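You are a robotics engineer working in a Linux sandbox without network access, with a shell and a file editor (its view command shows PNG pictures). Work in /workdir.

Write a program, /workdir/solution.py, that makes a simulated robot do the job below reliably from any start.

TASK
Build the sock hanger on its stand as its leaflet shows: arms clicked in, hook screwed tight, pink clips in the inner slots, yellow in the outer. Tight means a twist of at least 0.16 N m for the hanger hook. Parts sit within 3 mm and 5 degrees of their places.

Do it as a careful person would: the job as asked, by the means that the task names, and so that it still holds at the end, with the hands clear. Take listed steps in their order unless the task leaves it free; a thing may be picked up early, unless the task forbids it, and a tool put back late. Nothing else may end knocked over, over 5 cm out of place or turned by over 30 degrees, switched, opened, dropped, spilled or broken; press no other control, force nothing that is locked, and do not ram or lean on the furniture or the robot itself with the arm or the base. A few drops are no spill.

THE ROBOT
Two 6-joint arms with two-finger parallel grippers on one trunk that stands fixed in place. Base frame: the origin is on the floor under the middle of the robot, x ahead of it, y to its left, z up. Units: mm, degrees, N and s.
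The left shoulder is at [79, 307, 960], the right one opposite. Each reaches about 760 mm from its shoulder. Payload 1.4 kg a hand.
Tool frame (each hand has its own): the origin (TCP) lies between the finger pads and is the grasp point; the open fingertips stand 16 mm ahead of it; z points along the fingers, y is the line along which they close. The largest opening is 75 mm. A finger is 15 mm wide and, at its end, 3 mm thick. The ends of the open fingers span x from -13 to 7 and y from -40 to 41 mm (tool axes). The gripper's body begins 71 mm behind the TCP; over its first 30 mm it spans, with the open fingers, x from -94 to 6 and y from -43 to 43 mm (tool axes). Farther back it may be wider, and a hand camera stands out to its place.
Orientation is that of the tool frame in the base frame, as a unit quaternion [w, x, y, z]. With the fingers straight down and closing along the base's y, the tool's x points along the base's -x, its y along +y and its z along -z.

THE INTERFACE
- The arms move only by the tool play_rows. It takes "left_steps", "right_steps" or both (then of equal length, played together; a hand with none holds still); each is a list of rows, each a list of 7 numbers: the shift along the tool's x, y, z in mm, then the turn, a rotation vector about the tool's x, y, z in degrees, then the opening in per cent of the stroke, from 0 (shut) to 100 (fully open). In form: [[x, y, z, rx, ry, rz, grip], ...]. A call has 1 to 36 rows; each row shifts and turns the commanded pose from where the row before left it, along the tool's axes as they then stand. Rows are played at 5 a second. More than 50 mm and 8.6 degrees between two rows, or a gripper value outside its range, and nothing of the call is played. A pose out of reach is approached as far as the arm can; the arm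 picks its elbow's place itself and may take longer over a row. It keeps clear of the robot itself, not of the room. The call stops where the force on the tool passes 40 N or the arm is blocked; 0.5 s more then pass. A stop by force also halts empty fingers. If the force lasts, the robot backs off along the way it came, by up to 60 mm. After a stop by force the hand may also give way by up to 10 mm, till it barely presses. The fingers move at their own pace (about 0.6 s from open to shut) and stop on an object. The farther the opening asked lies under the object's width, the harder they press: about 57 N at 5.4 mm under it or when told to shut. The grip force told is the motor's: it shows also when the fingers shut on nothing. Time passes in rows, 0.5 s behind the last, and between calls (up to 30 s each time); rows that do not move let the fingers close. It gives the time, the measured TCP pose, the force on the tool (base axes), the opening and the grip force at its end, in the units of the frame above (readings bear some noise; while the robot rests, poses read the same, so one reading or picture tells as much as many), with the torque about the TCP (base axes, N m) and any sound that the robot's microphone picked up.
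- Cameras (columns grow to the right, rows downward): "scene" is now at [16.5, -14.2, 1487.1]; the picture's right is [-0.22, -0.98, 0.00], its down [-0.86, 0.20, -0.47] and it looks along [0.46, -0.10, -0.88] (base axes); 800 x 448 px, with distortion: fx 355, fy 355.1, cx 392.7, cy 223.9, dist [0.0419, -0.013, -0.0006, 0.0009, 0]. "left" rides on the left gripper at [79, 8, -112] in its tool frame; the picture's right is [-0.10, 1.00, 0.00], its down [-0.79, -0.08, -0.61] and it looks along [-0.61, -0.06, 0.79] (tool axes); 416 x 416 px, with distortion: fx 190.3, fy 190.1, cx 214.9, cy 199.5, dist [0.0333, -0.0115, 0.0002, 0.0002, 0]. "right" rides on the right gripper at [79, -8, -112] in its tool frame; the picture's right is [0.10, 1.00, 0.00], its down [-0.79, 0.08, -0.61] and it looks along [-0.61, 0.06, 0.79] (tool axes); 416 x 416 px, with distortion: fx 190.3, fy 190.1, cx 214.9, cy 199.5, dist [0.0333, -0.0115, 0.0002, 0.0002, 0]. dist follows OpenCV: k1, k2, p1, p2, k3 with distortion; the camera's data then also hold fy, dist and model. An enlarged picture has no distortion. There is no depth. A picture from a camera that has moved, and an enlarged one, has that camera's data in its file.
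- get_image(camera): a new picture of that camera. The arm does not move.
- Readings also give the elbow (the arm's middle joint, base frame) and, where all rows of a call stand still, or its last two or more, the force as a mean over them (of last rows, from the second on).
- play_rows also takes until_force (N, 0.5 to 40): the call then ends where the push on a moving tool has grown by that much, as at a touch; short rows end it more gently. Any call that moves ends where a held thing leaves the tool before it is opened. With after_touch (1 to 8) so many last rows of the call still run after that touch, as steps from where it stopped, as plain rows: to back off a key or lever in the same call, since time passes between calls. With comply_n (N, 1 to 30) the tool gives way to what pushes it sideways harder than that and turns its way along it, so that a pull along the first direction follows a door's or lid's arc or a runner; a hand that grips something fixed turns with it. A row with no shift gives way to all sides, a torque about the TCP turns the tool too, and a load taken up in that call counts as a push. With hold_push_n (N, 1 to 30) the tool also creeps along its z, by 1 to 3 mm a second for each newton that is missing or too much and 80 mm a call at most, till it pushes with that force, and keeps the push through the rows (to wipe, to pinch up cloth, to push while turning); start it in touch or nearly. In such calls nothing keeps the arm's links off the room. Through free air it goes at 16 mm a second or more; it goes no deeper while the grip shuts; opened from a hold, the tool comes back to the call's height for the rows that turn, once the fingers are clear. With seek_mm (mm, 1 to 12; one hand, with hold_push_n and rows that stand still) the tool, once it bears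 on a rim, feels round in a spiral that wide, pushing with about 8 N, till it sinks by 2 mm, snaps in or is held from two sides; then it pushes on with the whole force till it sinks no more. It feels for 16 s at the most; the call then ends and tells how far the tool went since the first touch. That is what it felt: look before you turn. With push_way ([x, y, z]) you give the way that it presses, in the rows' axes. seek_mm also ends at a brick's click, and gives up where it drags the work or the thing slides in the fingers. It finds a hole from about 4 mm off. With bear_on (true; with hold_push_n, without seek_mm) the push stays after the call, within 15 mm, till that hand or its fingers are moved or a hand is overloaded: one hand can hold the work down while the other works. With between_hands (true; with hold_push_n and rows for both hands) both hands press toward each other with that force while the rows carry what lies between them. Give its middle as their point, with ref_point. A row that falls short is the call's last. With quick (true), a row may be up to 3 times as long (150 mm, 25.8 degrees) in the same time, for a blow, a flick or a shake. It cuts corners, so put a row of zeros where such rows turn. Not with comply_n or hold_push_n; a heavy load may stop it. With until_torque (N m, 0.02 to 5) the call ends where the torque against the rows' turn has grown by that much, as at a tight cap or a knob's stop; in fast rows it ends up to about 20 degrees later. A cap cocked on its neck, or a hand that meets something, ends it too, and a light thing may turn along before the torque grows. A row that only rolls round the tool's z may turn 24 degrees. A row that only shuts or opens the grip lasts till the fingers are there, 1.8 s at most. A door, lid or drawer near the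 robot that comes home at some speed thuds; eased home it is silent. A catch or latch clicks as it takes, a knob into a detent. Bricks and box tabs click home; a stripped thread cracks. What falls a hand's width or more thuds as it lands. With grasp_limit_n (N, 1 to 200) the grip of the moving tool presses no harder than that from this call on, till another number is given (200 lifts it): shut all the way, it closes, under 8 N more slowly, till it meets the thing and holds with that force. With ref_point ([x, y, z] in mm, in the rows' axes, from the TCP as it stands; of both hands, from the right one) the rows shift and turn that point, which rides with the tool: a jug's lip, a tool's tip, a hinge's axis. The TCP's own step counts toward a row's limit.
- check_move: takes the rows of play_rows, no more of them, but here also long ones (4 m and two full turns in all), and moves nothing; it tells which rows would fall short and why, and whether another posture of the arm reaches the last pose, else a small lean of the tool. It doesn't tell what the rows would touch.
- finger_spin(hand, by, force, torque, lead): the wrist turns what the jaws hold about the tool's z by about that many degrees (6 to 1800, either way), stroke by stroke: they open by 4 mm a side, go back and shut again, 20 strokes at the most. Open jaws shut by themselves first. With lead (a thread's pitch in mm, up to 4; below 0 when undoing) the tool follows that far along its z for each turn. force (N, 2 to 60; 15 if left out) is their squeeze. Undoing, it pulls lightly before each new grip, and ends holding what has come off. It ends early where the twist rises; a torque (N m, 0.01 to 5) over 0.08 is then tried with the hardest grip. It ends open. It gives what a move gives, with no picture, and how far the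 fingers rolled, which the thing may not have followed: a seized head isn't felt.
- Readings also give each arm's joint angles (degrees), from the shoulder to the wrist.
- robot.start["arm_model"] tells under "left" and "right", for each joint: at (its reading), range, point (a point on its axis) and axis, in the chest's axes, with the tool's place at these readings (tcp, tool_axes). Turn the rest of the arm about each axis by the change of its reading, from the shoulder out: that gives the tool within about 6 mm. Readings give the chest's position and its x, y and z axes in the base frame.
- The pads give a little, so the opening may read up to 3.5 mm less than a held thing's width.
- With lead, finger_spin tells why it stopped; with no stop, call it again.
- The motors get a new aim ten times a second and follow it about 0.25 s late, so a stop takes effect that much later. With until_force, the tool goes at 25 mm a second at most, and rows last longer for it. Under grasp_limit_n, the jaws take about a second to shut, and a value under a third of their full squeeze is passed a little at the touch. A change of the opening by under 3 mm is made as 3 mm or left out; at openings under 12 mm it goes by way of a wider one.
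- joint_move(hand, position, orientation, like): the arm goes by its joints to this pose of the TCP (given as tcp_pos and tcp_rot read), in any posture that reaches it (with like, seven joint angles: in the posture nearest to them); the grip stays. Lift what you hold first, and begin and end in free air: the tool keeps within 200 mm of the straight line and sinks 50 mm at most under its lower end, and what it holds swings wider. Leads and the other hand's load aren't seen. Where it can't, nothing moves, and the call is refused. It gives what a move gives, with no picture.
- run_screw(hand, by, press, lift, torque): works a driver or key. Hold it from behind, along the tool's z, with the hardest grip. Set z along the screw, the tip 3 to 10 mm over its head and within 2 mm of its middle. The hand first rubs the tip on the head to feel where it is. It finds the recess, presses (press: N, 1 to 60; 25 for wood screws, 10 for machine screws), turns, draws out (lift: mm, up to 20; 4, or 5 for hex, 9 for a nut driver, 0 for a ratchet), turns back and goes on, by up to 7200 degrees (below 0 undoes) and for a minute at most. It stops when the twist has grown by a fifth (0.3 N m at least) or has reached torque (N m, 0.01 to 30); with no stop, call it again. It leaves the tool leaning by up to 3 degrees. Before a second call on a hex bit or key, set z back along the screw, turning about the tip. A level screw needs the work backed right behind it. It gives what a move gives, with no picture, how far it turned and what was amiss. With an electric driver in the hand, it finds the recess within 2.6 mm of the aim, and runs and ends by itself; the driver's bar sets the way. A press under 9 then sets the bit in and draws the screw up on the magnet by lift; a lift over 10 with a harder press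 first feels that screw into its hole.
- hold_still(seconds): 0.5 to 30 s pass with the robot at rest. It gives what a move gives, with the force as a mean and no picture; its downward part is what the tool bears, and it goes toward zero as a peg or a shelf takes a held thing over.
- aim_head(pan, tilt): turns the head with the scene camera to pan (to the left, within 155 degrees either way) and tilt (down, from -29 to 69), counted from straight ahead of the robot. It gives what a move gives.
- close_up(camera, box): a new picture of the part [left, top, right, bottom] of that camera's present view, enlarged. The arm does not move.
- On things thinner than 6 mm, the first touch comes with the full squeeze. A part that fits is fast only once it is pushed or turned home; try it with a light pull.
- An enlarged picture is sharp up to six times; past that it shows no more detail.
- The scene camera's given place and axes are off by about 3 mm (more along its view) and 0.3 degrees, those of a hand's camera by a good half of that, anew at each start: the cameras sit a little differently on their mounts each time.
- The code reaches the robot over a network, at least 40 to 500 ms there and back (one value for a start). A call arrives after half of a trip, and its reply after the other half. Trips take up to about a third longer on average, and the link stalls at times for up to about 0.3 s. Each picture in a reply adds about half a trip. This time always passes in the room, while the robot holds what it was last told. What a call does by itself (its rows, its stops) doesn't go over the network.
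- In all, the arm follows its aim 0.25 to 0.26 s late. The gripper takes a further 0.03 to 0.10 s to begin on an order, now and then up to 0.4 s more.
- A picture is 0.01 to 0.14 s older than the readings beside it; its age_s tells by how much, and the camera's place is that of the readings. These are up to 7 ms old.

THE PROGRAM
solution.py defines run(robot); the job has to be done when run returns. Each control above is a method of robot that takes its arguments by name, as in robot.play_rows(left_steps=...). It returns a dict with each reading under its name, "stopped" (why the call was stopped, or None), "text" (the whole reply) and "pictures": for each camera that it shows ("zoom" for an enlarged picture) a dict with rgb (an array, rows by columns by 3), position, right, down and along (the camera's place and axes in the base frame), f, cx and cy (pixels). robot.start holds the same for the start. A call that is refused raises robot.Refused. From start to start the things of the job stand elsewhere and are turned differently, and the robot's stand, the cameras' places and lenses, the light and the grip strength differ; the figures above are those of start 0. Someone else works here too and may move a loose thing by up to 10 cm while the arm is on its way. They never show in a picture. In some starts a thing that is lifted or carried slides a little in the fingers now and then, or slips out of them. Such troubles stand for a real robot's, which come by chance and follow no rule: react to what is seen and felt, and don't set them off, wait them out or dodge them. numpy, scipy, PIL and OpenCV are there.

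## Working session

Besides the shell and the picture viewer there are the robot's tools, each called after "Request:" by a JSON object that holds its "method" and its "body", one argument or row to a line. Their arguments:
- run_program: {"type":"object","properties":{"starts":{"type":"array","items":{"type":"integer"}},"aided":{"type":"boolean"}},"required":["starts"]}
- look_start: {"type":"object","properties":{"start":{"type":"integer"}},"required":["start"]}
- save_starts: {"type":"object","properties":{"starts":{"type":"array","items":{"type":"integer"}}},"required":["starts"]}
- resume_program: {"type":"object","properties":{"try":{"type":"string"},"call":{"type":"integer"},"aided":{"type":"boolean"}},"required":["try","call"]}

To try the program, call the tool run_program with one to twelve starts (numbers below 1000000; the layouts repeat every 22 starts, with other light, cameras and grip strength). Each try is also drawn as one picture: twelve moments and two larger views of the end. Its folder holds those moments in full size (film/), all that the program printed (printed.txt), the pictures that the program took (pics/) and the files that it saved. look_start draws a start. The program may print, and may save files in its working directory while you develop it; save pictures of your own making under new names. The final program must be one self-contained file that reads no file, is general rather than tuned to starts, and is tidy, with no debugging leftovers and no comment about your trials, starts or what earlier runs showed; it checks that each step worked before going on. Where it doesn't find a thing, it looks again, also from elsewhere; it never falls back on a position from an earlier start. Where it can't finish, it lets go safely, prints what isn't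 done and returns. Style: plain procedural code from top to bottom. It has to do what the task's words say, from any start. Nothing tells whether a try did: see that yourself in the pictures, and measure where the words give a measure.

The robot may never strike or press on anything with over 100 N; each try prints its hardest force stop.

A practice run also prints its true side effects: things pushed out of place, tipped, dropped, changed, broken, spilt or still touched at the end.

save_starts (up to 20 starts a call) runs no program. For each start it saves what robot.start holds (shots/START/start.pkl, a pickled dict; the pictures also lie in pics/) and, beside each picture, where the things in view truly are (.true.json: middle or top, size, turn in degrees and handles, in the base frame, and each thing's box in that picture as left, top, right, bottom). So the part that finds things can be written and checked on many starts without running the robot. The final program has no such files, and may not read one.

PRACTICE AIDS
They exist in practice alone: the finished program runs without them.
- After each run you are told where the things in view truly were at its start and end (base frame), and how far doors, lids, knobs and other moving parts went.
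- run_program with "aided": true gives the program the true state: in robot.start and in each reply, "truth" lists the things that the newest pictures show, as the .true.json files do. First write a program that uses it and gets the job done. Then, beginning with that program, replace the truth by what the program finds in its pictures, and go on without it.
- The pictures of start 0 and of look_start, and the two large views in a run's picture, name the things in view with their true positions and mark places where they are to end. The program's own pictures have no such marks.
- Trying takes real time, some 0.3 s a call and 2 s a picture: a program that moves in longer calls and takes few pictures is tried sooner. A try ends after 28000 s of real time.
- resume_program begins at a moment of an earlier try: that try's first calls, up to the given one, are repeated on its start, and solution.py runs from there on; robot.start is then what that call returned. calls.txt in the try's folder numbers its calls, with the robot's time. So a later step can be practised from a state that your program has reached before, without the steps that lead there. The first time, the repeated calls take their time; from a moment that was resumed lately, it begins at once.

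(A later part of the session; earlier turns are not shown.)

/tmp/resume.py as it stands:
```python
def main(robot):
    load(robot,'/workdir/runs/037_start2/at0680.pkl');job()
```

Request:
{"method": "run_program", "body": {
  "starts": [1,3,5,7,8,10,14,18]
}}

```text
start 1: the program ran to its end; ended at 1473 s after 1101 calls; force stops 0; side effects: none; picture: runs/039_start1/film.png
truly, at the start (base frame, mm): hanger arm middle [321.0, 73.0, 738.0], turned -43.0 degrees; pink hanger clip middle [418.0, -100.0, 769.0], turned -75.0 degrees; yellow hanger clip middle [429.0, -142.0, 769.0], turned -75.0 degrees; hanger arm middle [228.0, 293.0, 726.0], turned 33.0 degrees; pink hanger clip middle [472.0, -131.0, 769.0], turned -75.0 degrees; yellow hanger clip middle [460.0, -88.0, 769.0], turned -75.0 degrees; hanger arm middle [386.0, 144.0, 738.0], turned -43.0 degrees; pink hanger clip middle [503.0, -77.0, 769.0], turned -75.0 degrees; yellow hanger clip middle [514.0, -119.0, 769.0], turned -75.0 degrees; hanger arm middle [418.0, 179.0, 738.0], turned -43.0 degrees; pink hanger clip middle [557.0, -108.0, 769.0], turned -75.0 degrees; yellow hanger clip middle [545.0, -65.0, 769.0], turned -75.0 degrees; hanger arm middle [451.0, 214.0, 738.0], turned -43.0 degrees; pink hanger clip middle [588.0, -54.0, 769.0], turned -75.0 degrees; yellow hanger clip middle [599.0, -96.0, 769.0], turned -75.0 degrees; hanger arm middle [484.0, 249.0, 738.0], turned -43.0 degrees
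truly, at the end (base frame, mm): hanger arm middle [475.0, 77.0, 810.0], turned -165.0 degrees; pink hanger clip middle [621.0, 117.0, 788.0], turned -164.0 degrees; yellow hanger clip middle [669.0, 130.0, 788.0], turned 16.0 degrees; hanger arm middle [621.0, 114.0, 810.0], turned 16.0 degrees; pink hanger clip middle [494.0, 148.0, 788.0], turned -44.0 degrees; yellow hanger clip middle [637.0, 8.0, 788.0], turned -45.0 degrees; hanger arm middle [496.0, 150.0, 810.0], turned 135.0 degrees; pink hanger clip middle [566.0, 169.0, 788.0], turned -104.0 degrees; yellow hanger clip middle [578.0, 216.0, 788.0], turned -104.0 degrees; hanger arm middle [568.0, 168.0, 810.0], turned 76.0 degrees; pink hanger clip middle [476.0, 75.0, 788.0], turned -164.0 degrees; yellow hanger clip middle [428.0, 63.0, 788.0], turned -165.0 degrees; hanger arm middle [601.0, 42.0, 810.0], turned -45.0 degrees; pink hanger clip middle [603.0, 42.0, 788.0], turned -45.0 degrees; yellow hanger clip middle [459.0, 184.0, 788.0], turned -45.0 degrees; hanger arm middle [527.0, 23.0, 810.0], turned -105.0 degrees
['the arm part has slipped', 'the left hand stopped on its way: stopped in row 1 (', '']
calls 1101 real 1108 built 19

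start 3: the program ran to its end; ended at 1895 s after 1229 calls; force stops 0; side effects: none; picture: runs/039_start3/film.png
truly, at the start (base frame, mm): hanger arm middle [320.0, 313.0, 738.0], turned -117.0 degrees; pink hanger clip middle [308.0, -247.0, 769.0], turned -79.0 degrees; yellow hanger clip middle [316.0, -291.0, 769.0], turned -79.0 degrees; hanger arm middle [363.0, 291.0, 738.0], turned -117.0 degrees; pink hanger clip middle [360.0, -282.0, 769.0], turned -79.0 degrees; yellow hanger clip middle [352.0, -239.0, 769.0], turned -79.0 degrees; hanger arm middle [405.0, 269.0, 738.0], turned -117.0 degrees; pink hanger clip middle [395.0, -231.0, 769.0], turned -79.0 degrees; yellow hanger clip middle [403.0, -274.0, 769.0], turned -79.0 degrees; hanger arm middle [470.0, -55.0, 726.0], turned 122.0 degrees; pink hanger clip middle [446.0, -266.0, 769.0], turned -79.0 degrees; yellow hanger clip middle [438.0, -223.0, 769.0], turned -79.0 degrees; hanger arm middle [491.0, 225.0, 738.0], turned -117.0 degrees; pink hanger clip middle [481.0, -215.0, 769.0], turned -79.0 degrees; yellow hanger clip middle [489.0, -258.0, 769.0], turned -79.0 degrees; hanger arm middle [533.0, 203.0, 738.0], turned -117.0 degrees
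truly, at the end (base frame, mm): hanger arm middle [622.0, 15.0, 810.0], turned 29.0 degrees; pink hanger clip middle [622.0, 17.0, 788.0], turned 33.0 degrees; yellow hanger clip middle [556.0, 104.0, 788.0], turned -90.0 degrees; hanger arm middle [488.0, -55.0, 810.0], turned -151.0 degrees; pink hanger clip middle [490.0, -57.0, 788.0], turned 29.0 degrees; yellow hanger clip middle [555.0, -146.0, 788.0], turned -86.0 degrees; hanger arm middle [558.0, 56.0, 810.0], turned 89.0 degrees; pink hanger clip middle [555.0, 55.0, 788.0], turned -90.0 degrees; yellow hanger clip middle [446.0, -81.0, 788.0], turned 29.0 degrees; hanger arm middle [619.0, -60.0, 810.0], turned -31.0 degrees; pink hanger clip middle [555.0, -96.0, 788.0], turned -90.0 degrees; yellow hanger clip middle [664.0, 41.0, 788.0], turned -151.0 degrees; hanger arm middle [491.0, 20.0, 810.0], turned 149.0 degrees; pink hanger clip middle [490.0, 18.0, 788.0], turned -30.0 degrees; yellow hanger clip middle [448.0, 43.0, 788.0], turned -31.0 degrees; hanger arm middle [553.0, -95.0, 810.0], turned -90.0 degrees
['the fingers did not get the arm part', '']
calls 1229 real 1387 built 19

start 5: the program ran to its end; ended at 2153 s after 1204 calls; force stops 0; side effects: none; picture: runs/039_start5/film.png
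truly, at the start (base frame, mm): hanger arm middle [381.0, 169.0, 738.0], turned -81.0 degrees; pink hanger clip middle [411.0, -183.0, 769.0], turned -101.0 degrees; yellow hanger clip middle [403.0, -226.0, 769.0], turned -101.0 degrees; hanger arm middle [461.0, 17.0, 726.0], turned -165.0 degrees; pink hanger clip middle [446.0, -235.0, 769.0], turned -101.0 degrees; yellow hanger clip middle [454.0, -191.0, 769.0], turned -101.0 degrees; hanger arm middle [444.0, 319.0, 726.0], turned 166.0 degrees; pink hanger clip middle [497.0, -200.0, 769.0], turned -101.0 degrees; yellow hanger clip middle [489.0, -243.0, 769.0], turned -101.0 degrees; hanger arm middle [524.0, 191.0, 738.0], turned -81.0 degrees; pink hanger clip middle [532.0, -251.0, 769.0], turned -101.0 degrees; yellow hanger clip middle [541.0, -208.0, 769.0], turned -101.0 degrees; hanger arm middle [571.0, 199.0, 738.0], turned -81.0 degrees; pink hanger clip middle [584.0, -217.0, 769.0], turned -101.0 degrees; yellow hanger clip middle [575.0, -260.0, 769.0], turned -101.0 degrees; hanger arm middle [619.0, 206.0, 738.0], turned -81.0 degrees
truly, at the end (base frame, mm): hanger arm middle [603.0, -95.0, 810.0], turned -90.0 degrees; pink hanger clip middle [672.0, 18.0, 788.0], turned -151.0 degrees; yellow hanger clip middle [714.0, 42.0, 788.0], turned -151.0 degrees; hanger arm middle [672.0, 16.0, 810.0], turned 30.0 degrees; pink hanger clip middle [541.0, 19.0, 788.0], turned -30.0 degrees; yellow hanger clip middle [713.0, -84.0, 788.0], turned -32.0 degrees; hanger arm middle [541.0, 20.0, 810.0], turned 149.0 degrees; pink hanger clip middle [606.0, 56.0, 788.0], turned -91.0 degrees; yellow hanger clip middle [608.0, 105.0, 788.0], turned -91.0 degrees; hanger arm middle [669.0,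 -60.0, 810.0], turned -31.0 degrees; pink hanger clip middle [540.0, -58.0, 788.0], turned -150.0 degrees; yellow hanger clip middle [498.0, -82.0, 788.0], turned -150.0 degrees; hanger arm middle [608.0, 55.0, 810.0], turned 88.0 degrees; pink hanger clip middle [670.0, -58.0, 788.0], turned -31.0 degrees; yellow hanger clip middle [605.0, -144.0, 788.0], turned -91.0 degrees; hanger arm middle [539.0, -56.0, 810.0], turned -150.0 degrees
['']
calls 1204 real 1522 built 19

start 7: the program ran to its end; ended at 1538 s after 1096 calls; force stops 0; side effects: none; picture: runs/039_start7/film.png
truly, at the start (base frame, mm): hanger arm middle [244.0, 93.0, 738.0], turned -41.0 degrees; pink hanger clip middle [424.0, -115.0, 769.0], turned -68.0 degrees; yellow hanger clip middle [441.0, -156.0, 769.0], turned -68.0 degrees; hanger arm middle [275.0, 129.0, 738.0], turned -41.0 degrees; pink hanger clip middle [482.0, -139.0, 769.0], turned -68.0 degrees; yellow hanger clip middle [465.0, -99.0, 769.0], turned -68.0 degrees; hanger arm middle [307.0, 165.0, 738.0], turned -41.0 degrees; pink hanger clip middle [506.0, -82.0, 769.0], turned -68.0 degrees; yellow hanger clip middle [522.0, -123.0, 769.0], turned -68.0 degrees; hanger arm middle [338.0, 201.0, 738.0], turned -41.0 degrees; pink hanger clip middle [563.0, -106.0, 769.0], turned -68.0 degrees; yellow hanger clip middle [546.0, -65.0, 769.0], turned -68.0 degrees; hanger arm middle [370.0, 237.0, 738.0], turned -41.0 degrees; pink hanger clip middle [587.0, -48.0, 769.0], turned -68.0 degrees; yellow hanger clip middle [604.0, -89.0, 769.0], turned -68.0 degrees; hanger arm middle [402.0, 273.0, 738.0], turned -41.0 degrees
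truly, at the end (base frame, mm): hanger arm middle [475.0, 77.0, 810.0], turned -165.0 degrees; pink hanger clip middle [622.0, 117.0, 788.0], turned 17.0 degrees; yellow hanger clip middle [669.0, 129.0, 788.0], turned 15.0 degrees; hanger arm middle [601.0, 42.0, 810.0], turned -45.0 degrees; pink hanger clip middle [494.0, 148.0, 788.0], turned -44.0 degrees; yellow hanger clip middle [637.0, 9.0, 788.0], turned -45.0 degrees; hanger arm middle [528.0, 23.0, 810.0], turned -104.0 degrees; pink hanger clip middle [567.0, 169.0, 788.0], turned -104.0 degrees; yellow hanger clip middle [579.0, 216.0, 788.0], turned -105.0 degrees; hanger arm middle [569.0, 168.0, 810.0], turned 75.0 degrees; pink hanger clip middle [476.0, 75.0, 788.0], turned 16.0 degrees; yellow hanger clip middle [459.0, 184.0, 788.0], turned -42.0 degrees; hanger arm middle [496.0, 150.0, 810.0], turned 135.0 degrees; pink hanger clip middle [530.0, 23.0, 788.0], turned -104.0 degrees; yellow hanger clip middle [427.0, 63.0, 788.0], turned 17.0 degrees; hanger arm middle [621.0, 114.0, 810.0], turned 15.0 degrees
['']
calls 1096 real 1212 built 19

start 8: the program ran to its end; ended at 783 s after 525 calls; force stops 1, the hardest at 40 N; side effects: none; picture: runs/039_start8/film.png
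truly, at the start (base frame, mm): hanger arm middle [251.0, 63.0, 738.0], turned -104.0 degrees; pink hanger clip middle [376.0, -195.0, 769.0], turned -103.0 degrees; yellow hanger clip middle [366.0, -238.0, 769.0], turned -103.0 degrees; hanger arm middle [297.0, 51.0, 738.0], turned -104.0 degrees; pink hanger clip middle [409.0, -248.0, 769.0], turned -103.0 degrees; yellow hanger clip middle [419.0, -205.0, 769.0], turned -103.0 degrees; hanger arm middle [344.0, 39.0, 738.0], turned -104.0 degrees; pink hanger clip middle [461.0, -216.0, 769.0], turned -103.0 degrees; yellow hanger clip middle [451.0, -258.0, 769.0], turned -103.0 degrees; hanger arm middle [390.0, 27.0, 738.0], turned -104.0 degrees; pink hanger clip middle [494.0, -268.0, 769.0], turned -103.0 degrees; yellow hanger clip middle [504.0, -226.0, 769.0], turned -103.0 degrees; hanger arm middle [437.0, 15.0, 738.0], turned -104.0 degrees; pink hanger clip middle [547.0, -236.0, 769.0], turned -103.0 degrees; yellow hanger clip middle [537.0, -279.0, 769.0], turned -103.0 degrees; hanger arm middle [483.0, 3.0, 738.0], turned -104.0 degrees
truly, at the end (base frame, mm): hanger arm middle [386.0, -230.0, 742.0], turned -132.0 degrees; pink hanger clip middle [369.0, -296.0, 769.0], turned -84.0 degrees; yellow hanger clip middle [375.0, -341.0, 769.0], turned -83.0 degrees; hanger arm middle [365.0, -158.0, 750.0], turned 165.0 degrees; pink hanger clip middle [418.0, -335.0, 769.0], turned -82.0 degrees; yellow hanger clip middle [412.0, -290.0, 769.0], turned -83.0 degrees; hanger arm middle [457.0, -250.0, 762.0], turned -72.0 degrees; pink hanger clip middle [453.0, -282.0, 770.0], turned -82.0 degrees; yellow hanger clip middle [462.0, -329.0, 769.0], turned -82.0 degrees; hanger arm middle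 [413.0, -107.0, 777.0], turned 108.0 degrees; pink hanger clip middle [506.0, -322.0, 769.0], turned -81.0 degrees; yellow hanger clip middle [500.0, -284.0, 769.0], turned -82.0 degrees; hanger arm middle [483.0, -127.0, 796.0], turned 48.0 degrees; pink hanger clip middle [543.0, -272.0, 769.0], turned -81.0 degrees; yellow hanger clip middle [550.0, -315.0, 769.0], turned -82.0 degrees; hanger arm middle [505.0, -199.0, 788.0], turned -15.0 degrees
['the right hand stopped on its way: stopped in row 4', 'the hand met something at the hook', 'the hanger is not seen on its stand', 'the hanger is not seen on its stand', 'the hanger is not seen on its stand', 'the hanger is not seen on its stand', 'the hanger is not seen on its stand', "pink part(s) not in place', '6 yellow part(s) not i"]
calls 525 real 563 built 7

start 10: the program ran to its end; ended at 1862 s after 1224 calls; force stops 0; side effects: none; picture: runs/039_start10/film.png
truly, at the start (base frame, mm): hanger arm middle [447.0, 164.0, 738.0], turned -125.0 degrees; pink hanger clip middle [421.0, -89.0, 769.0], turned -160.0 degrees; yellow hanger clip middle [380.0, -105.0, 769.0], turned -160.0 degrees; hanger arm middle [486.0, 136.0, 738.0], turned -125.0 degrees; pink hanger clip middle [395.0, -146.0, 769.0], turned -160.0 degrees; yellow hanger clip middle [437.0, -131.0, 769.0], turned -160.0 degrees; hanger arm middle [526.0, 109.0, 738.0], turned -125.0 degrees; pink hanger clip middle [452.0, -172.0, 769.0], turned -160.0 degrees; yellow hanger clip middle [411.0, -187.0, 769.0], turned -160.0 degrees; hanger arm middle [565.0, 82.0, 738.0], turned -125.0 degrees; pink hanger clip middle [426.0, -228.0, 769.0], turned -160.0 degrees; yellow hanger clip middle [467.0, -213.0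, 769.0], turned -160.0 degrees; hanger arm middle [605.0, 55.0, 738.0], turned -125.0 degrees; pink hanger clip middle [483.0, -254.0, 769.0], turned -160.0 degrees; yellow hanger clip middle [441.0, -270.0, 769.0], turned -160.0 degrees; hanger arm middle [644.0, 27.0, 738.0], turned -125.0 degrees
truly, at the end (base frame, mm): hanger arm middle [465.0, -175.0, 810.0], turned -136.0 degrees; pink hanger clip middle [539.0, -198.0, 788.0], turned -76.0 degrees; yellow hanger clip middle [489.0, -3.0, 788.0], turned 104.0 degrees; hanger arm middle [537.0, -197.0, 810.0], turned -75.0 degrees; pink hanger clip middle [466.0, -176.0, 788.0], turned -136.0 degrees; yellow hanger clip middle [641.0, -156.0, 788.0], turned 163.0 degrees; hanger arm middle [574.0, -71.0, 810.0], turned 45.0 degrees; pink hanger clip middle [574.0, -70.0, 788.0], turned -135.0 degrees; yellow hanger clip middle [608.0, -34.0, 788.0], turned -135.0 degrees; hanger arm middle [503.0, -50.0, 810.0], turned 104.0 degrees; pink hanger clip middle [447.0, -104.0, 788.0], turned 165.0 degrees; yellow hanger clip middle [399.0, -90.0, 788.0], turned 162.0 degrees; hanger arm middle [592.0, -145.0, 810.0], turned -15.0 degrees; pink hanger clip middle [500.0, -50.0, 788.0], turned 106.0 degrees; yellow hanger clip middle [431.0, -210.0, 788.0], turned -136.0 degrees; hanger arm middle [447.0, -102.0, 810.0], turned 164.0 degrees
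['the pink part is not where it was seen', 'the yellow part is not where it was seen', '']
calls 1224 real 1451 built 19

start 14: the program ran to its end; ended at 1421 s after 999 calls; force stops 0; side effects: none; picture: runs/039_start14/film.png
truly, at the start (base frame, mm): hanger arm middle [255.0, 166.0, 738.0], turned -107.0 degrees; pink hanger clip middle [286.0, -201.0, 769.0], turned -106.0 degrees; yellow hanger clip middle [273.0, -244.0, 769.0], turned -106.0 degrees; hanger arm middle [306.0, -31.0, 726.0], turned -69.0 degrees; pink hanger clip middle [316.0, -256.0, 769.0], turned -106.0 degrees; yellow hanger clip middle [328.0, -214.0, 769.0], turned -106.0 degrees; hanger arm middle [347.0, 139.0, 738.0], turned -107.0 degrees; pink hanger clip middle [370.0, -226.0, 769.0], turned -106.0 degrees; yellow hanger clip middle [358.0, -268.0, 769.0], turned -106.0 degrees; hanger arm middle [360.0, 262.0, 726.0], turned 173.0 degrees; pink hanger clip middle [400.0, -280.0, 769.0], turned -106.0 degrees; yellow hanger clip middle [412.0, -238.0, 769.0], turned -106.0 degrees; hanger arm middle [439.0, 111.0, 738.0], turned -107.0 degrees; pink hanger clip middle [455.0, -250.0, 769.0], turned -106.0 degrees; yellow hanger clip middle [442.0, -293.0, 769.0], turned -106.0 degrees; hanger arm middle [485.0, 97.0, 738.0], turned -107.0 degrees
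truly, at the end (base frame, mm): hanger arm middle [439.0, -107.0, 810.0], turned -150.0 degrees; pink hanger clip middle [504.0, 6.0, 788.0], turned -89.0 degrees; yellow hanger clip middle [507.0, -196.0, 788.0], turned -91.0 degrees; hanger arm middle [440.0, -31.0, 810.0], turned 151.0 degrees; pink hanger clip middle [507.0, -145.0, 788.0], turned -90.0 degrees; yellow hanger clip middle [398.0, -133.0, 788.0], turned -150.0 degrees; hanger arm middle [504.0, -145.0, 810.0], turned -89.0 degrees; pink hanger clip middle [571.0, -31.0, 788.0], turned -150.0 degrees; yellow hanger clip middle [396.0, -8.0, 788.0], turned -29.0 degrees; hanger arm middle [507.0, 6.0, 810.0], turned 90.0 degrees; pink hanger clip middle [441.0, -108.0, 788.0], turned -150.0 degrees; yellow hanger clip middle [505.0, 56.0, 788.0], turned -88.0 degrees; hanger arm middle [570.0, -109.0, 810.0], turned -30.0 degrees; pink hanger clip middle [439.0, -32.0, 788.0], turned -29.0 degrees; yellow hanger clip middle [614.0, -131.0, 788.0], turned -30.0 degrees; hanger arm middle [571.0, -33.0, 810.0], turned 30.0 degrees
['']
calls 999 real 1060 built 19

start 18: the program ran to its end; ended at 2026 s after 1437 calls; force stops 1, the hardest at 45 N; side effects: none; picture: runs/039_start18/film.png
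truly, at the start (base frame, mm): hanger arm middle [338.0, 192.0, 738.0], turned -95.0 degrees; pink hanger clip middle [354.0, -254.0, 769.0], turned -78.0 degrees; yellow hanger clip middle [363.0, -297.0, 769.0], turned -78.0 degrees; hanger arm middle [386.0, 188.0, 738.0], turned -95.0 degrees; pink hanger clip middle [406.0, -288.0, 769.0], turned -78.0 degrees; yellow hanger clip middle [397.0, -245.0, 769.0], turned -78.0 degrees; hanger arm middle [442.0, 9.0, 726.0], turned -161.0 degrees; pink hanger clip middle [440.0, -236.0, 769.0], turned -78.0 degrees; yellow hanger clip middle [449.0, -279.0, 769.0], turned -78.0 degrees; hanger arm middle [482.0, 179.0, 738.0], turned -95.0 degrees; pink hanger clip middle [492.0, -269.0, 769.0], turned -78.0 degrees; yellow hanger clip middle [483.0, -226.0, 769.0], turned -78.0 degrees; hanger arm middle [529.0, 174.0, 738.0], turned -95.0 degrees; pink hanger clip middle [526.0, -217.0, 769.0], turned -78.0 degrees; yellow hanger clip middle [535.0, -260.0, 769.0], turned -78.0 degrees; hanger arm middle [577.0, 170.0, 738.0], turned -95.0 degrees
truly, at the end (base frame, mm): hanger arm middle [539.0, -106.0, 810.0], turned -150.0 degrees; pink hanger clip middle [671.0, -108.0, 788.0], turned -29.0 degrees; yellow hanger clip middle [497.0, -8.0, 788.0], turned -30.0 degrees; hanger arm middle [603.0, -145.0, 810.0], turned -91.0 degrees; pink hanger clip middle [540.0, -107.0, 788.0], turned 29.0 degrees; yellow hanger clip middle [607.0, 56.0, 788.0], turned -88.0 degrees; hanger arm middle [608.0, 5.0, 810.0], turned 88.0 degrees; pink hanger clip middle [540.0, -32.0, 788.0], turned -30.0 degrees; yellow hanger clip middle [497.0, -132.0, 788.0], turned 30.0 degrees; hanger arm middle [670.0, -108.0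, 810.0], turned -29.0 degrees; pink hanger clip middle [604.0, -146.0, 788.0], turned -90.0 degrees; yellow hanger clip middle [714.0, -131.0, 788.0], turned -25.0 degrees; hanger arm middle [671.0, -33.0, 810.0], turned 30.0 degrees; pink hanger clip middle [670.0, -31.0, 788.0], turned -151.0 degrees; yellow hanger clip middle [603.0, -195.0, 788.0], turned -91.0 degrees; hanger arm middle [540.0, -30.0, 810.0], turned 149.0 degrees
['the hook is not seen on the stud', "the hand's camera does not make out an arm's slot", '']
calls 1437 real 1638 built 19
```

```bash
cd /workdir && ls && wc -l src/* && ls runs | tail -20 && cat tools/ov.sh tools/lg.sh tools/build.sh tools/resume.sh
```

```text
__pycache__
exp
pics
runs
shots
solution.py
src
src_c8
start0
tools
  185 src/10_geom.py
  180 src/20_shape.py
   67 src/25_kit.py
  119 src/30_fit.py
  167 src/40_move.py
   98 src/50_start.py
  140 src/55_world.py
  226 src/60_survey.py
  198 src/70_plan.py
  177 src/75_carry.py
  403 src/80_build.py
 1960 total
035_start21
036_start10
036_start5
036_start8
036_start9
037_start0
037_start10
037_start12
037_start16
037_start2
037_start5
038_start2
039_start1
039_start10
039_start14
039_start18
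039_start3
039_start5
039_start7
039_start8
#!/bin/bash
grep -v '^ *File\|^    [ ~^a-z(]\|^$\|^   fit\|^   play\|^down\|^stroke\|^   check\|^   settle\|^   way\|^   leaflet\|^leaflet\|^block\|^survey' /workdir/runs/$1/log.txt | sed 's/  */ /g;s/\. / /g;s/\.\]/]/g' | awk '/^--- call/{printf "#%s ",$3;next}1' | cut -c1-130 | uniq -f1
#!/bin/bash
# lg.sh RUN from-call to-call : log between the given planning moments
awk -v a=$2 -v b=${3:-99999} '/^--- call/{c=$3} c>=a&&c<=b' /workdir/runs/$1/log.txt | grep -v '^ *File\|^    [ ~^a-z(]\|^$' | sed 's/  */ /g' | cut -c1-${W:-170}
#!/bin/bash
# build.sh [experiment.py]
cd /workdir; cat src/*.py "$@" > solution.py; python3 -m py_compile solution.py && wc -l solution.py
#!/bin/bash
# resume.sh RUN CALL [exp]
cd /workdir; printf "def main(robot):\n    load(robot,'/workdir/runs/$1/at%04d.pkl');job()\n" $2 > /tmp/resume.py; tools/build.sh exp/common.py /tmp/resume.py $3
```

```bash
cd /workdir && cat src/10_geom.py src/20_shape.py src/25_kit.py
```

```text
import functools
import heapq
import itertools

import cv2
import numpy as np
from scipy.optimize import least_squares
from scipy.spatial import ConvexHull
from scipy.spatial.transform import Rotation

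HANDS = ("left", "right")
SIDE = {"left": 1, "right": -1}
UP = np.array([0.0, 0.0, 1.0])
EYE = np.eye(4)


# ---------------------------------------------------------------- frames

def rot(vector):
    return cv2.Rodrigues(np.radians(np.asarray(vector, float)))[0]


def rotvec(frame):
    return np.degrees(Rotation.from_matrix(frame[:3, :3]).as_rotvec())


def pose(place=(0, 0, 0), turn=(0, 0, 0)):
    """A 4 x 4 frame from a place and a rotation vector (degrees) or matrix."""
    frame = np.eye(4)
    frame[:3, 3] = place
    frame[:3, :3] = turn if np.ndim(turn) == 2 else rot(turn)
    return frame


def spin(angle, place=(0, 0, 0)):
    return pose(place, (0, 0, angle))


def inv(frame):
    return pose(-frame[:3, :3].T @ frame[:3, 3], frame[:3, :3].T)


def apply(frame, points):
    return np.asarray(points, float) @ frame[:3, :3].T + frame[:3, 3]


def nudged(frame, step):
    return frame @ pose(step[:3], step[3:6])


def between(first, second):
    """The step (shift and turn, in the first frame's axes) from one frame to the other."""
    step = inv(first) @ second
    return np.r_[step[:3, 3], rotvec(step)]


def raised(frame, height):
    return pose((0, 0, height)) @ frame


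def backed(tool, distance):
    """A tool's pose drawn up by a distance, in the plane between its fingers."""
    return pose(unit(UP - tool[:3, 1] * tool[2, 1]) * distance) @ tool


def swung(frame, axis, angle):
    """A frame turned clockwise about the upright through a point."""
    return spin(-angle, axis) @ pose(-axis) @ frame


def size(vector):
    return float(np.linalg.norm(vector))


def unit(vector):
    return np.asarray(vector, float) / size(vector)


def bearing(vector):
    return float(np.degrees(np.arctan2(vector[1], vector[0])))


def lean(frame):
    return float(np.degrees(np.arccos(np.clip(frame[2, 2], -1, 1))))


def wrap(angle, period=360):
    return (angle + period / 2) % period - period / 2


def tool_pose(place, heading, tilt):
    """Fingers down, leaning by tilt toward the heading; the camera trails behind them."""
    return pose(place, rot((0, 0, heading)) @ rot((0, -tilt, 0)) @ np.diag([-1.0, 1, -1]))


# ---------------------------------------------------------------- the robot's arms

JOINT_LOW = np.array([-148, -88, 28, -88, 2, -118.0])
JOINT_HIGH = np.array([173, 118, 175, 88, 178, 118.0])
FLANGE = pose((-44, 0, -166.3), np.diag([-1.0, 1, -1]))


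def shoulder(hand):
    return np.array([60, 300 * SIDE[hand], 960.0])


def links(hand, q):
    """The frames of the six joints and of the tool."""
    s = SIDE[hand]
    frames = [spin(-s * q[0], shoulder(hand))]
    for place, turn in (((20, 0, 0), (0, q[1], 0)), ((0, 0, 264), (0, q[2] - 90, 0)),
                        ((245, 0, 60), (0, q[3] - 90, 0)), ((0, 0, -74), (s * (q[4] - 90), 0, 0)),
                        ((0, 0, 0), (0, 0, s * q[5]))):
        frames.append(frames[-1] @ pose(place, turn))
    return frames + [frames[-1] @ FLANGE]


def joints_for(hand, tool, longest=None):
    """The joint angles for one pose or many. Out of reach, the elbow's angle falls below its limit;
    with longest, the wrist is drawn in to that distance from the shoulder instead."""
    s = SIDE[hand]
    wrist = tool @ inv(FLANGE)
    x, y, z = np.moveaxis(wrist[..., :3, 3] - shoulder(hand), -1, 0)
    swing = np.arctan2(y, x)
    ahead = wrist[..., 0, :3] * np.cos(swing)[..., None] + wrist[..., 1, :3] * np.sin(swing)[..., None]
    aside = wrist[..., 1, :3] * np.cos(swing)[..., None] - wrist[..., 0, :3] * np.sin(swing)[..., None]
    pitch = np.arctan2(ahead[..., 2], wrist[..., 2, 2])
    out, up = np.hypot(x, y) - 20 + 74 * np.sin(pitch), z + 74 * np.cos(pitch)
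    upper, fore = 264, np.hypot(245, 60)
    span = np.clip(np.hypot(out, up), 30, longest or upper + fore - 1e-6)
    short = 0 if longest else np.maximum(0, np.hypot(out, up) - span) / 50
    q2 = np.arctan2(out, up) - np.arccos((upper ** 2 + span ** 2 - fore ** 2) / (2 * upper * span))
    q3 = np.arccos((span ** 2 - upper ** 2 - fore ** 2) / (2 * upper * fore)) + np.arctan2(60, 245)
    return np.degrees(np.stack([-s * swing, q2, q3 - short, pitch - q2 - q3 + np.pi,
                                np.pi / 2 - s * np.arcsin(np.clip(aside[..., 2], -1, 1)),
                                s * np.arctan2(aside[..., 0], aside[..., 1])], -1))


def sag(hand, q):
    """How far the arm's own weight bends its joints."""
    frames = links(hand, q)
    masses = [(1.2, apply(frames[1], (0, 0, 140))), (1.0, apply(frames[2], (130, 0, 50))),
              (0.4, apply(frames[3], (0, 0, -50))), (0.8, apply(frames[5], (0, 0, -60)))]
    bends = np.zeros(6)
    for j, axis, softness in ((1, 1, 0.04), (2, 1, 0.06), (3, 1, 0.53), (4, 0, 1.5 * SIDE[hand])):
        arm = sum(mass * (place - frames[j][:3, 3]) for mass, place in masses[j - 1:]) * 0.00981
        bends[j] = softness * (arm[0] * frames[j][1, axis] - arm[1] * frames[j][0, axis])
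    return bends


def read_pose(reply, hand):
    w, x, y, z = reply[hand + "_tcp_rot"]
    return pose(reply[hand + "_tcp_pos"], Rotation.from_quat([x, y, z, w]).as_matrix())


# ---------------------------------------------------------------- cameras

def camera_pose(picture):
    u, _, v = np.linalg.svd(np.array([picture["right"], picture["down"], picture["along"]], float).T)
    return pose(picture["position"], u @ v)


def pixels(picture, points):
    """Where points, given in the camera's frame, show in the picture."""
    points = np.atleast_2d(points)
    x, y = points[:, 0] / points[:, 2], points[:, 1] / points[:, 2]
    if "dist" in picture:
        k1, k2, p1, p2, k3 = picture["dist"]
        r = np.minimum(x * x + y * y, 2.5)
        g = 1 + k1 * r + k2 * r * r + k3 * r ** 3
        x, y = x * g + 2 * p1 * x * y + p2 * (r + 2 * x * x), y * g + p1 * (r + 2 * y * y) + 2 * p2 * x * y
    return np.c_[picture["f"] * x + picture["cx"], picture.get("fy", picture["f"]) * y + picture["cy"]]


def rays(picture, spots):
    """Directions, in the camera's frame, through spots of the picture."""
    lens = np.array([[picture["f"], 0, picture["cx"]], [0, picture.get("fy", picture["f"]), picture["cy"]], [0, 0, 1.0]])
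    flat = cv2.undistortPoints(np.array(spots, float).reshape(-1, 1, 2), lens, np.array(picture.get("dist", [0] * 5), float))
    return np.c_[flat[:, 0], np.ones(len(flat))]


def on_level(picture, camera, spots, height):
    ways = rays(picture, spots) @ camera[:3, :3].T
    return camera[:3, 3] + ways * ((height - camera[2, 3]) / ways[:, 2:])


# ---------------------------------------------------------------- shapes
# A shape is (edges, solids). A row of edges holds a point, the edge's direction, the normals
# of its two faces and whether these belong to one curved face. A solid is a set of half spaces.

def solid(points):
    return np.unique(ConvexHull(np.asarray(points, float)).equations.round(5), axis=0)


def column(outline, bottom, top):
    return [(x, y, z) for x, y in outline for z in (bottom, top)]


def circle(radius, count=48):
    angle = np.arange(count) * 2 * np.pi / count
    return np.c_[radius * np.cos(angle), radius * np.sin(angle)]


def oblong(x0, x1, y0, y1):
    return [(x0, y0), (x1, y0), (x1, y1), (x0, y1)]


def edge(start, end, first, second, curved=False):
    start, end = np.array(start, float), np.array(end, float)
    count = max(1, round(size(end - start) / 1.2))
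    return [[*(start + (end - start) * (i + 0.5) / count), *unit(end - start), *first, *second, curved]
            for i in range(count)]


def prism(outline, bottom, top, lid=True, foot=True, sides=True):
    corners = np.array(outline, float)
    runs = np.roll(corners, -1, 0) - corners
    normals = [unit((run[1], -run[0], 0)) for run in runs]
    rows = []
    for i, (a, b) in enumerate(zip(corners, corners + runs)):
        if lid:
            rows += edge((*a, top), (*b, top), UP, normals[i])
        if foot:
            rows += edge((*a, bottom), (*b, bottom), -UP, normals[i])
        if sides:
            rows += edge((*a, bottom), (*a, top), normals[i - 1], normals[i], normals[i - 1] @ normals[i] > 0.85)
    return np.array(rows)


def slab(outline, bottom, top, **which):
    return prism(outline, bottom, top, **which), [solid(column(outline, bottom, top))]


def drum(radius, bottom, top, count=48, **which):
    return prism(circle(radius, count), bottom, top, **which), [solid(column(circle(radius, 16), bottom, top))]


def placed(shape, frame):
    edges = shape[0].copy()
    edges[:, :3] = apply(frame, edges[:, :3])
    for k in (3, 6, 9):
        edges[:, k:k + 3] = edges[:, k:k + 3] @ frame[:3, :3].T
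    back = inv(frame)
    return edges, [s @ back for s in shape[1]]


def joined(*shapes):
    return np.vstack([s[0] for s in shapes]), [part for s in shapes for part in s[1]]


def hub_shape():
    """Origin: the middle of the hub's top face; the pockets lie at multiples of 60 degrees."""
    mouth = prism(oblong(14.8, 33.3, -6.35, 6.35), -1, 0, foot=False, sides=False)
    mouth[:, 9:12] = UP
    return joined(drum(38, -17.7, 0, 96), drum(12, 0, 9.7, foot=False), drum(3, 9.7, 20.5, 24, foot=False, lid=False),
                  *[placed((mouth, []), spin(60 * k)) for k in range(6)])


def stand_shape():
    return joined(drum(42, -89.3, -81.4, 96), drum(32.5, -26.6, -17.7, 64, lid=False),
                  drum(12, -81.4, -26.6, lid=False, foot=False))


def arm_shape():
    """Origin: on the hub's axis, level with the bar's underside; x runs outward."""
    def slot(x):
        return [(x - 11, -6), (x - 11, -12), (x - 5.5, -12), (x - 2.55, -7), (x - 2.55, 2.55), (x + 2.55, 2.55),
                (x + 2.55, -7), (x + 5.5, -12), (x + 11, -12)]
    outline = ([(15, -6)] + slot(76) + [(87, -6)] + slot(125)
               + [(136, 9), (114, 9), (114, 6), (87, 6), (87, 9), (65, 9), (65, 6), (15, 6)])
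    peg, point = oblong(15, 33, -6, 6), oblong(16.5, 31.5, -4.5, 4.5)
    edges = np.vstack([prism(outline, 0, 9), prism(peg, -8.7, 0, lid=False, foot=False),
                       prism(point, -10.3, 0, lid=False, sides=False)])
    solids = [solid(column(oblong(15, 73.4, -6, 6), 0, 9)), solid(column(oblong(78.6, 122.4, -6, 6), 0, 9)),
              solid(column(peg, -8.7, 0) + column(point, -10.3, 0))]
    for x in (76, 125):
        solids.append(solid(column(oblong(x - 11, x + 11, 2.55, 9), 0, 9)))
        solids += [solid(column([(x + s * 11, -12), (x + s * 5.5, -12), (x + s * 2.55, -7), (x + s * 2.55, 9),
                                 (x + s * 11, 9)], 0, 9)) for s in (1, -1)]
    return edges, solids


def bevel(radius, bottom, top):
    """The upper rim of a chamfer."""
    rim = prism(circle(radius, 32), bottom, top, foot=False, sides=False)
    rim[:, 9:12] = (rim[:, 9:12] + UP) / np.sqrt(2)
    return rim, [solid(column(circle(radius, 16), bottom, top))]


def hook_shape():
    """Origin: the middle of the collar's underside; the open side of the loop faces x."""
    bore = prism(circle(5.5, 32), 0, 1, lid=False, sides=False)
    bore[:, 9:12] = -UP
    parts = [drum(18.95, 0, 12.5), bevel(15.45, 12.5, 15.9), (bore, [])]
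    for a, b in zip(WIRE, WIRE[1:]):
        way = unit(b - a)
        parts.append(placed(drum(4, 0, size(b - a), 16, lid=False, foot=False),
                            pose(a, np.c_[np.cross((0, 1, 0), way), (0, 1, 0), way])))
    return joined(*parts)


def clip_shape():
    """Origin: the middle of the head's underside; x runs along the crossbar."""
    outline = [(1.7, -47.4), (0.3, -53), (0.3, -74), (3.85, -74), (6.2, -62.5), (5.75, -49.4), (8.85, -23.4), (6.1, -23.4)]
    edges = prism(outline, -4.85, 4.85)
    solids = [solid(column(part, -4.85, 4.85)) for part in ([outline[0]] + outline[5:], outline[:6])]
    leg = placed((edges[(edges[:, 0] > 1.69) | (edges[:, 1] < -73.9)], solids), pose(turn=(90, 0, 0)))
    return joined(drum(6.5, 0, 10.7, 32), bevel(5, 10.7, 12.25), drum(1.8, -19.6, 0, 16, lid=False, foot=False),
                  slab(oblong(-8.6, 8.6, -2.5, 2.5), -23.9, -19.6), leg, placed(leg, spin(180)))


def block_shape():
    """Origin: the middle of the underside; the holes stand in two rows along y."""
    mouth = prism(oblong(-8.65, 8.65, -5.8, 5.8), 29, 30, foot=False, sides=False)
    mouth[:, 9:12] = UP
    return joined(slab(oblong(-40, 40, -130, 130), 0, 30), *[placed((mouth, []), pose((*hole[:2, 3], 0))) for hole in HOLES])


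def depth_in(points, solids):
    """How far each point is outside of the solids; inside it is below zero."""
    return np.min([(points @ planes[:, :3].T + planes[:, 3]).max(1) for planes in solids], axis=0)


def cloud(shape, gap):
    """Points spread through a shape's bulk."""
    corners = shape[0][:, :3]
    grid = np.stack(np.meshgrid(*[np.linspace(a + 0.2, b - 0.2, int((b - a) / gap) + 2)
                                  for a, b in zip(corners.min(0), corners.max(0))]), -1).reshape(-1, 3)
    return grid[depth_in(grid, shape[1]) < 0]


def hand_parts(opening):
    """The corners of the two fingers, the gripper's body, its motor and its camera, in the tool's frame."""
    outline = [(5.5, 16, 2.8), (-6, 16, 2.8), (6, -11, 8), (-30, -11, 8), (8, -62, 26), (-90, -62, 26), (-75, -45, 18)]
    fingers = [[(x, s * (opening / 2 + y), z) for x, z, thick in outline for y in (0, thick)] for s in (1, -1)]
    return fingers + [column(oblong(-94, 8, -45, 45), -100, -62), column(circle(36, 12) - (44, 0), -200, -100),
                      apply(pose((79, 0, -112), (0, -37.7, 0)), column(oblong(-15, 15, -23, 23), -28, 2)),
                      column(oblong(-8, 79, -12, 12), -140, -130)]


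def skin(corners, gap):
    """Points spread over the faces of a convex body."""
    corners, points = np.array(corners, float), []
    for a, b, c in corners[ConvexHull(corners).simplices]:
        n = int(2 * max(size(b - a), size(c - a), size(c - b)) / gap) + 1
        points += [a + (b - a) * i / n + (c - a) * j / n for i in range(n + 1) for j in range(n + 1 - i)]
    points = np.array(points)
    return np.vstack([corners, points[np.unique(np.round(points / gap), axis=0, return_index=True)[1]]])


def fingertip_shape(opening):
    """The fingertips' outline as the hand's own camera sees it."""
    line = np.array([(-17.2, 0.06, 3.2), (-5.9, 0.12, 16), (5.1, 0.12, 15.65), (5.1, 2.8, 15.45), (5.1, 7.5, -10.8)])
    lines = [(line + (0, opening / 2, 0)) * (1, s, 1) for s in (1, -1)]
    return np.array([row for line in lines for a, b in zip(line, line[1:]) for row in edge(a, b, UP, -UP)]), []


WIRE = np.array([(0, 0, 16), (0, 0, 26), (-1.9, 0, 31)]
                + [(18 * np.cos(a), 0, 54 + 18 * np.sin(a)) for a in np.radians(np.linspace(223, -3, 11))])
HOLES = [pose((x, y, 80.5)) for x in (-22, 22) for y in range(-110, 111, 44)]
LEAFLET_FACE = pose(turn=(60, 0, 0))
LEAFLET = placed(slab(oblong(-210, 210, 0, 297), -1, 0, foot=False, sides=False), LEAFLET_FACE)
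LEAFLET_POINTS = apply(LEAFLET_FACE, np.stack(np.meshgrid(np.arange(-216, 217, 4), np.arange(0, 305, 4), [0]), -1).reshape(-1, 3))
HUB, STAND, ARM, HOOK, CLIP, BLOCK = hub_shape(), stand_shape(), arm_shape(), hook_shape(), clip_shape(), block_shape()



# ---------------------------------------------------------------- the parts of the kit
# rests: a part's frames over a spot of the table, one for each way in which it can lie there.
# grips: the tool's frames in the part's frame, by heading and tilt; fine tells which leave the part untouched.
# odd: grips that only serve to move a part which lies awkwardly.

TABLE, HUB_TOP = 720.0, 809.5
TILTS = np.arange(-160, 161, 5)
ODD_THICK, ODD_WIDE = (3, 17), 27


def resting(shape, middle, up, height=0):
    up = unit(up)
    axis = np.cross(up, UP) if abs(up[2]) < 0.9999 else (1, 0, 0)
    frame = pose(turn=unit(axis) * np.degrees(np.arccos(up[2]))) @ pose(-np.array(middle))
    return raised(frame, height - apply(frame, shape[0][:, :3])[:, 2].min())


def part(shape, middle, ups, gap=1.6):
    return dict(shape=shape, bulk=cloud(shape, gap), points=cloud(shape, 2.2 * gap), middle=np.array(middle, float),
                rests=[resting(shape, middle, up[:3], *up[3:]) for up in ups])


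def pinch(spot, heading, tilt):
    """The tool's pose with the fingertips' middle on a spot, but no part of them over 5.5 mm below it."""
    tool = tool_pose(spot, heading, tilt) @ pose((0, 0, -12))
    return raised(tool, max(0, spot[2] - 5.5 - apply(tool, [(5.5, 0, 16), (-6, 0, 16)])[:, 2].min()))


def untouched(shape, frames, width):
    """For each grip, whether the hand, opened so wide, is clear of the part."""
    solids, points = [solid(corners) for corners in hand_parts(width)], shape[0][::4, :3]
    return np.array([min(depth_in(p, solids[:2]).min(), depth_in(p, solids[2:]).min() - 4) > 0
                     for p in (apply(inv(grip), points) for grip in frames)])


def grips(shape, spot, headings, thick, wide):
    """Grips on a spot where the part is so thick; the fingers come so wide apart."""
    frames = np.array([[pinch(spot, heading, tilt) for tilt in TILTS] for heading in headings])
    return dict(grips=frames, fine=np.array([untouched(shape, row, thick + 0.8) for row in frames]),
                spot=np.array(spot, float), thick=(thick - 4, thick + 1.5), wide=wide)


def odd_grips(shape, spots):
    """Grips from all round on thin stretches that run along the part's x."""
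    frames = np.array([pose(spot, (roll, 0, 0)) @ pinch((0, 0, 1.5), heading, tilt) for spot in spots
                       for roll in range(0, 360, 15) for heading in (0, 180) for tilt in range(-45, 61, 15)])
    return frames[untouched(shape, frames, ODD_THICK[1]) & untouched(shape, frames, ODD_WIDE)]


def squared(kind, grip):
    """A grip as it is once an arm has turned its flat sides to the pads."""
    roll = wrap(bearing(grip[1:3, 1]), 90) * (kind == "arm")
    return pose((0, 0, 4.5), (-roll, 0, 0)) @ pose((0, 0, -4.5)) @ grip


KIT = dict(arm=dict(part(ARM, (75, 0, 0), [(0, 0, 1, 7.2), (-0.098, 0, 1), (0, 0, -1), (0, 1, 0), (0, -1, 0)]),
                    **grips(ARM, (27, 0, 8.3), (0, 180), 12, 28), odd=odd_grips(ARM, [(x, 0, 4.5) for x in (27, 50, 100)])),
           hook=dict(part(HOOK, (0, 0, 10), [(0, 0, 1), (0.29, -0.94, -0.19), (0.29, 0.94, -0.19)]),
                     **grips(HOOK, (0, 0, 8.2), range(0, 360, 10), 38, 64), odd=odd_grips(HOOK, [(0, 0, 71.5)])),
           pink=dict(part(CLIP, (0, 0, -30), [(0, 1, -0.02), (1, 0, -0.07)]),
                     **grips(CLIP, (0, 0, 8.2), range(0, 360, 5), 13, 28)),
           block=part(BLOCK, (0, 0, 0), [(0, 0, 1)], 3.5))
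KIT["yellow"] = KIT["pink"]
COUNTS = dict(arm=6, hook=1, pink=6, yellow=6)
HUB_POINTS = cloud(joined(HUB, STAND), 1.8)
```

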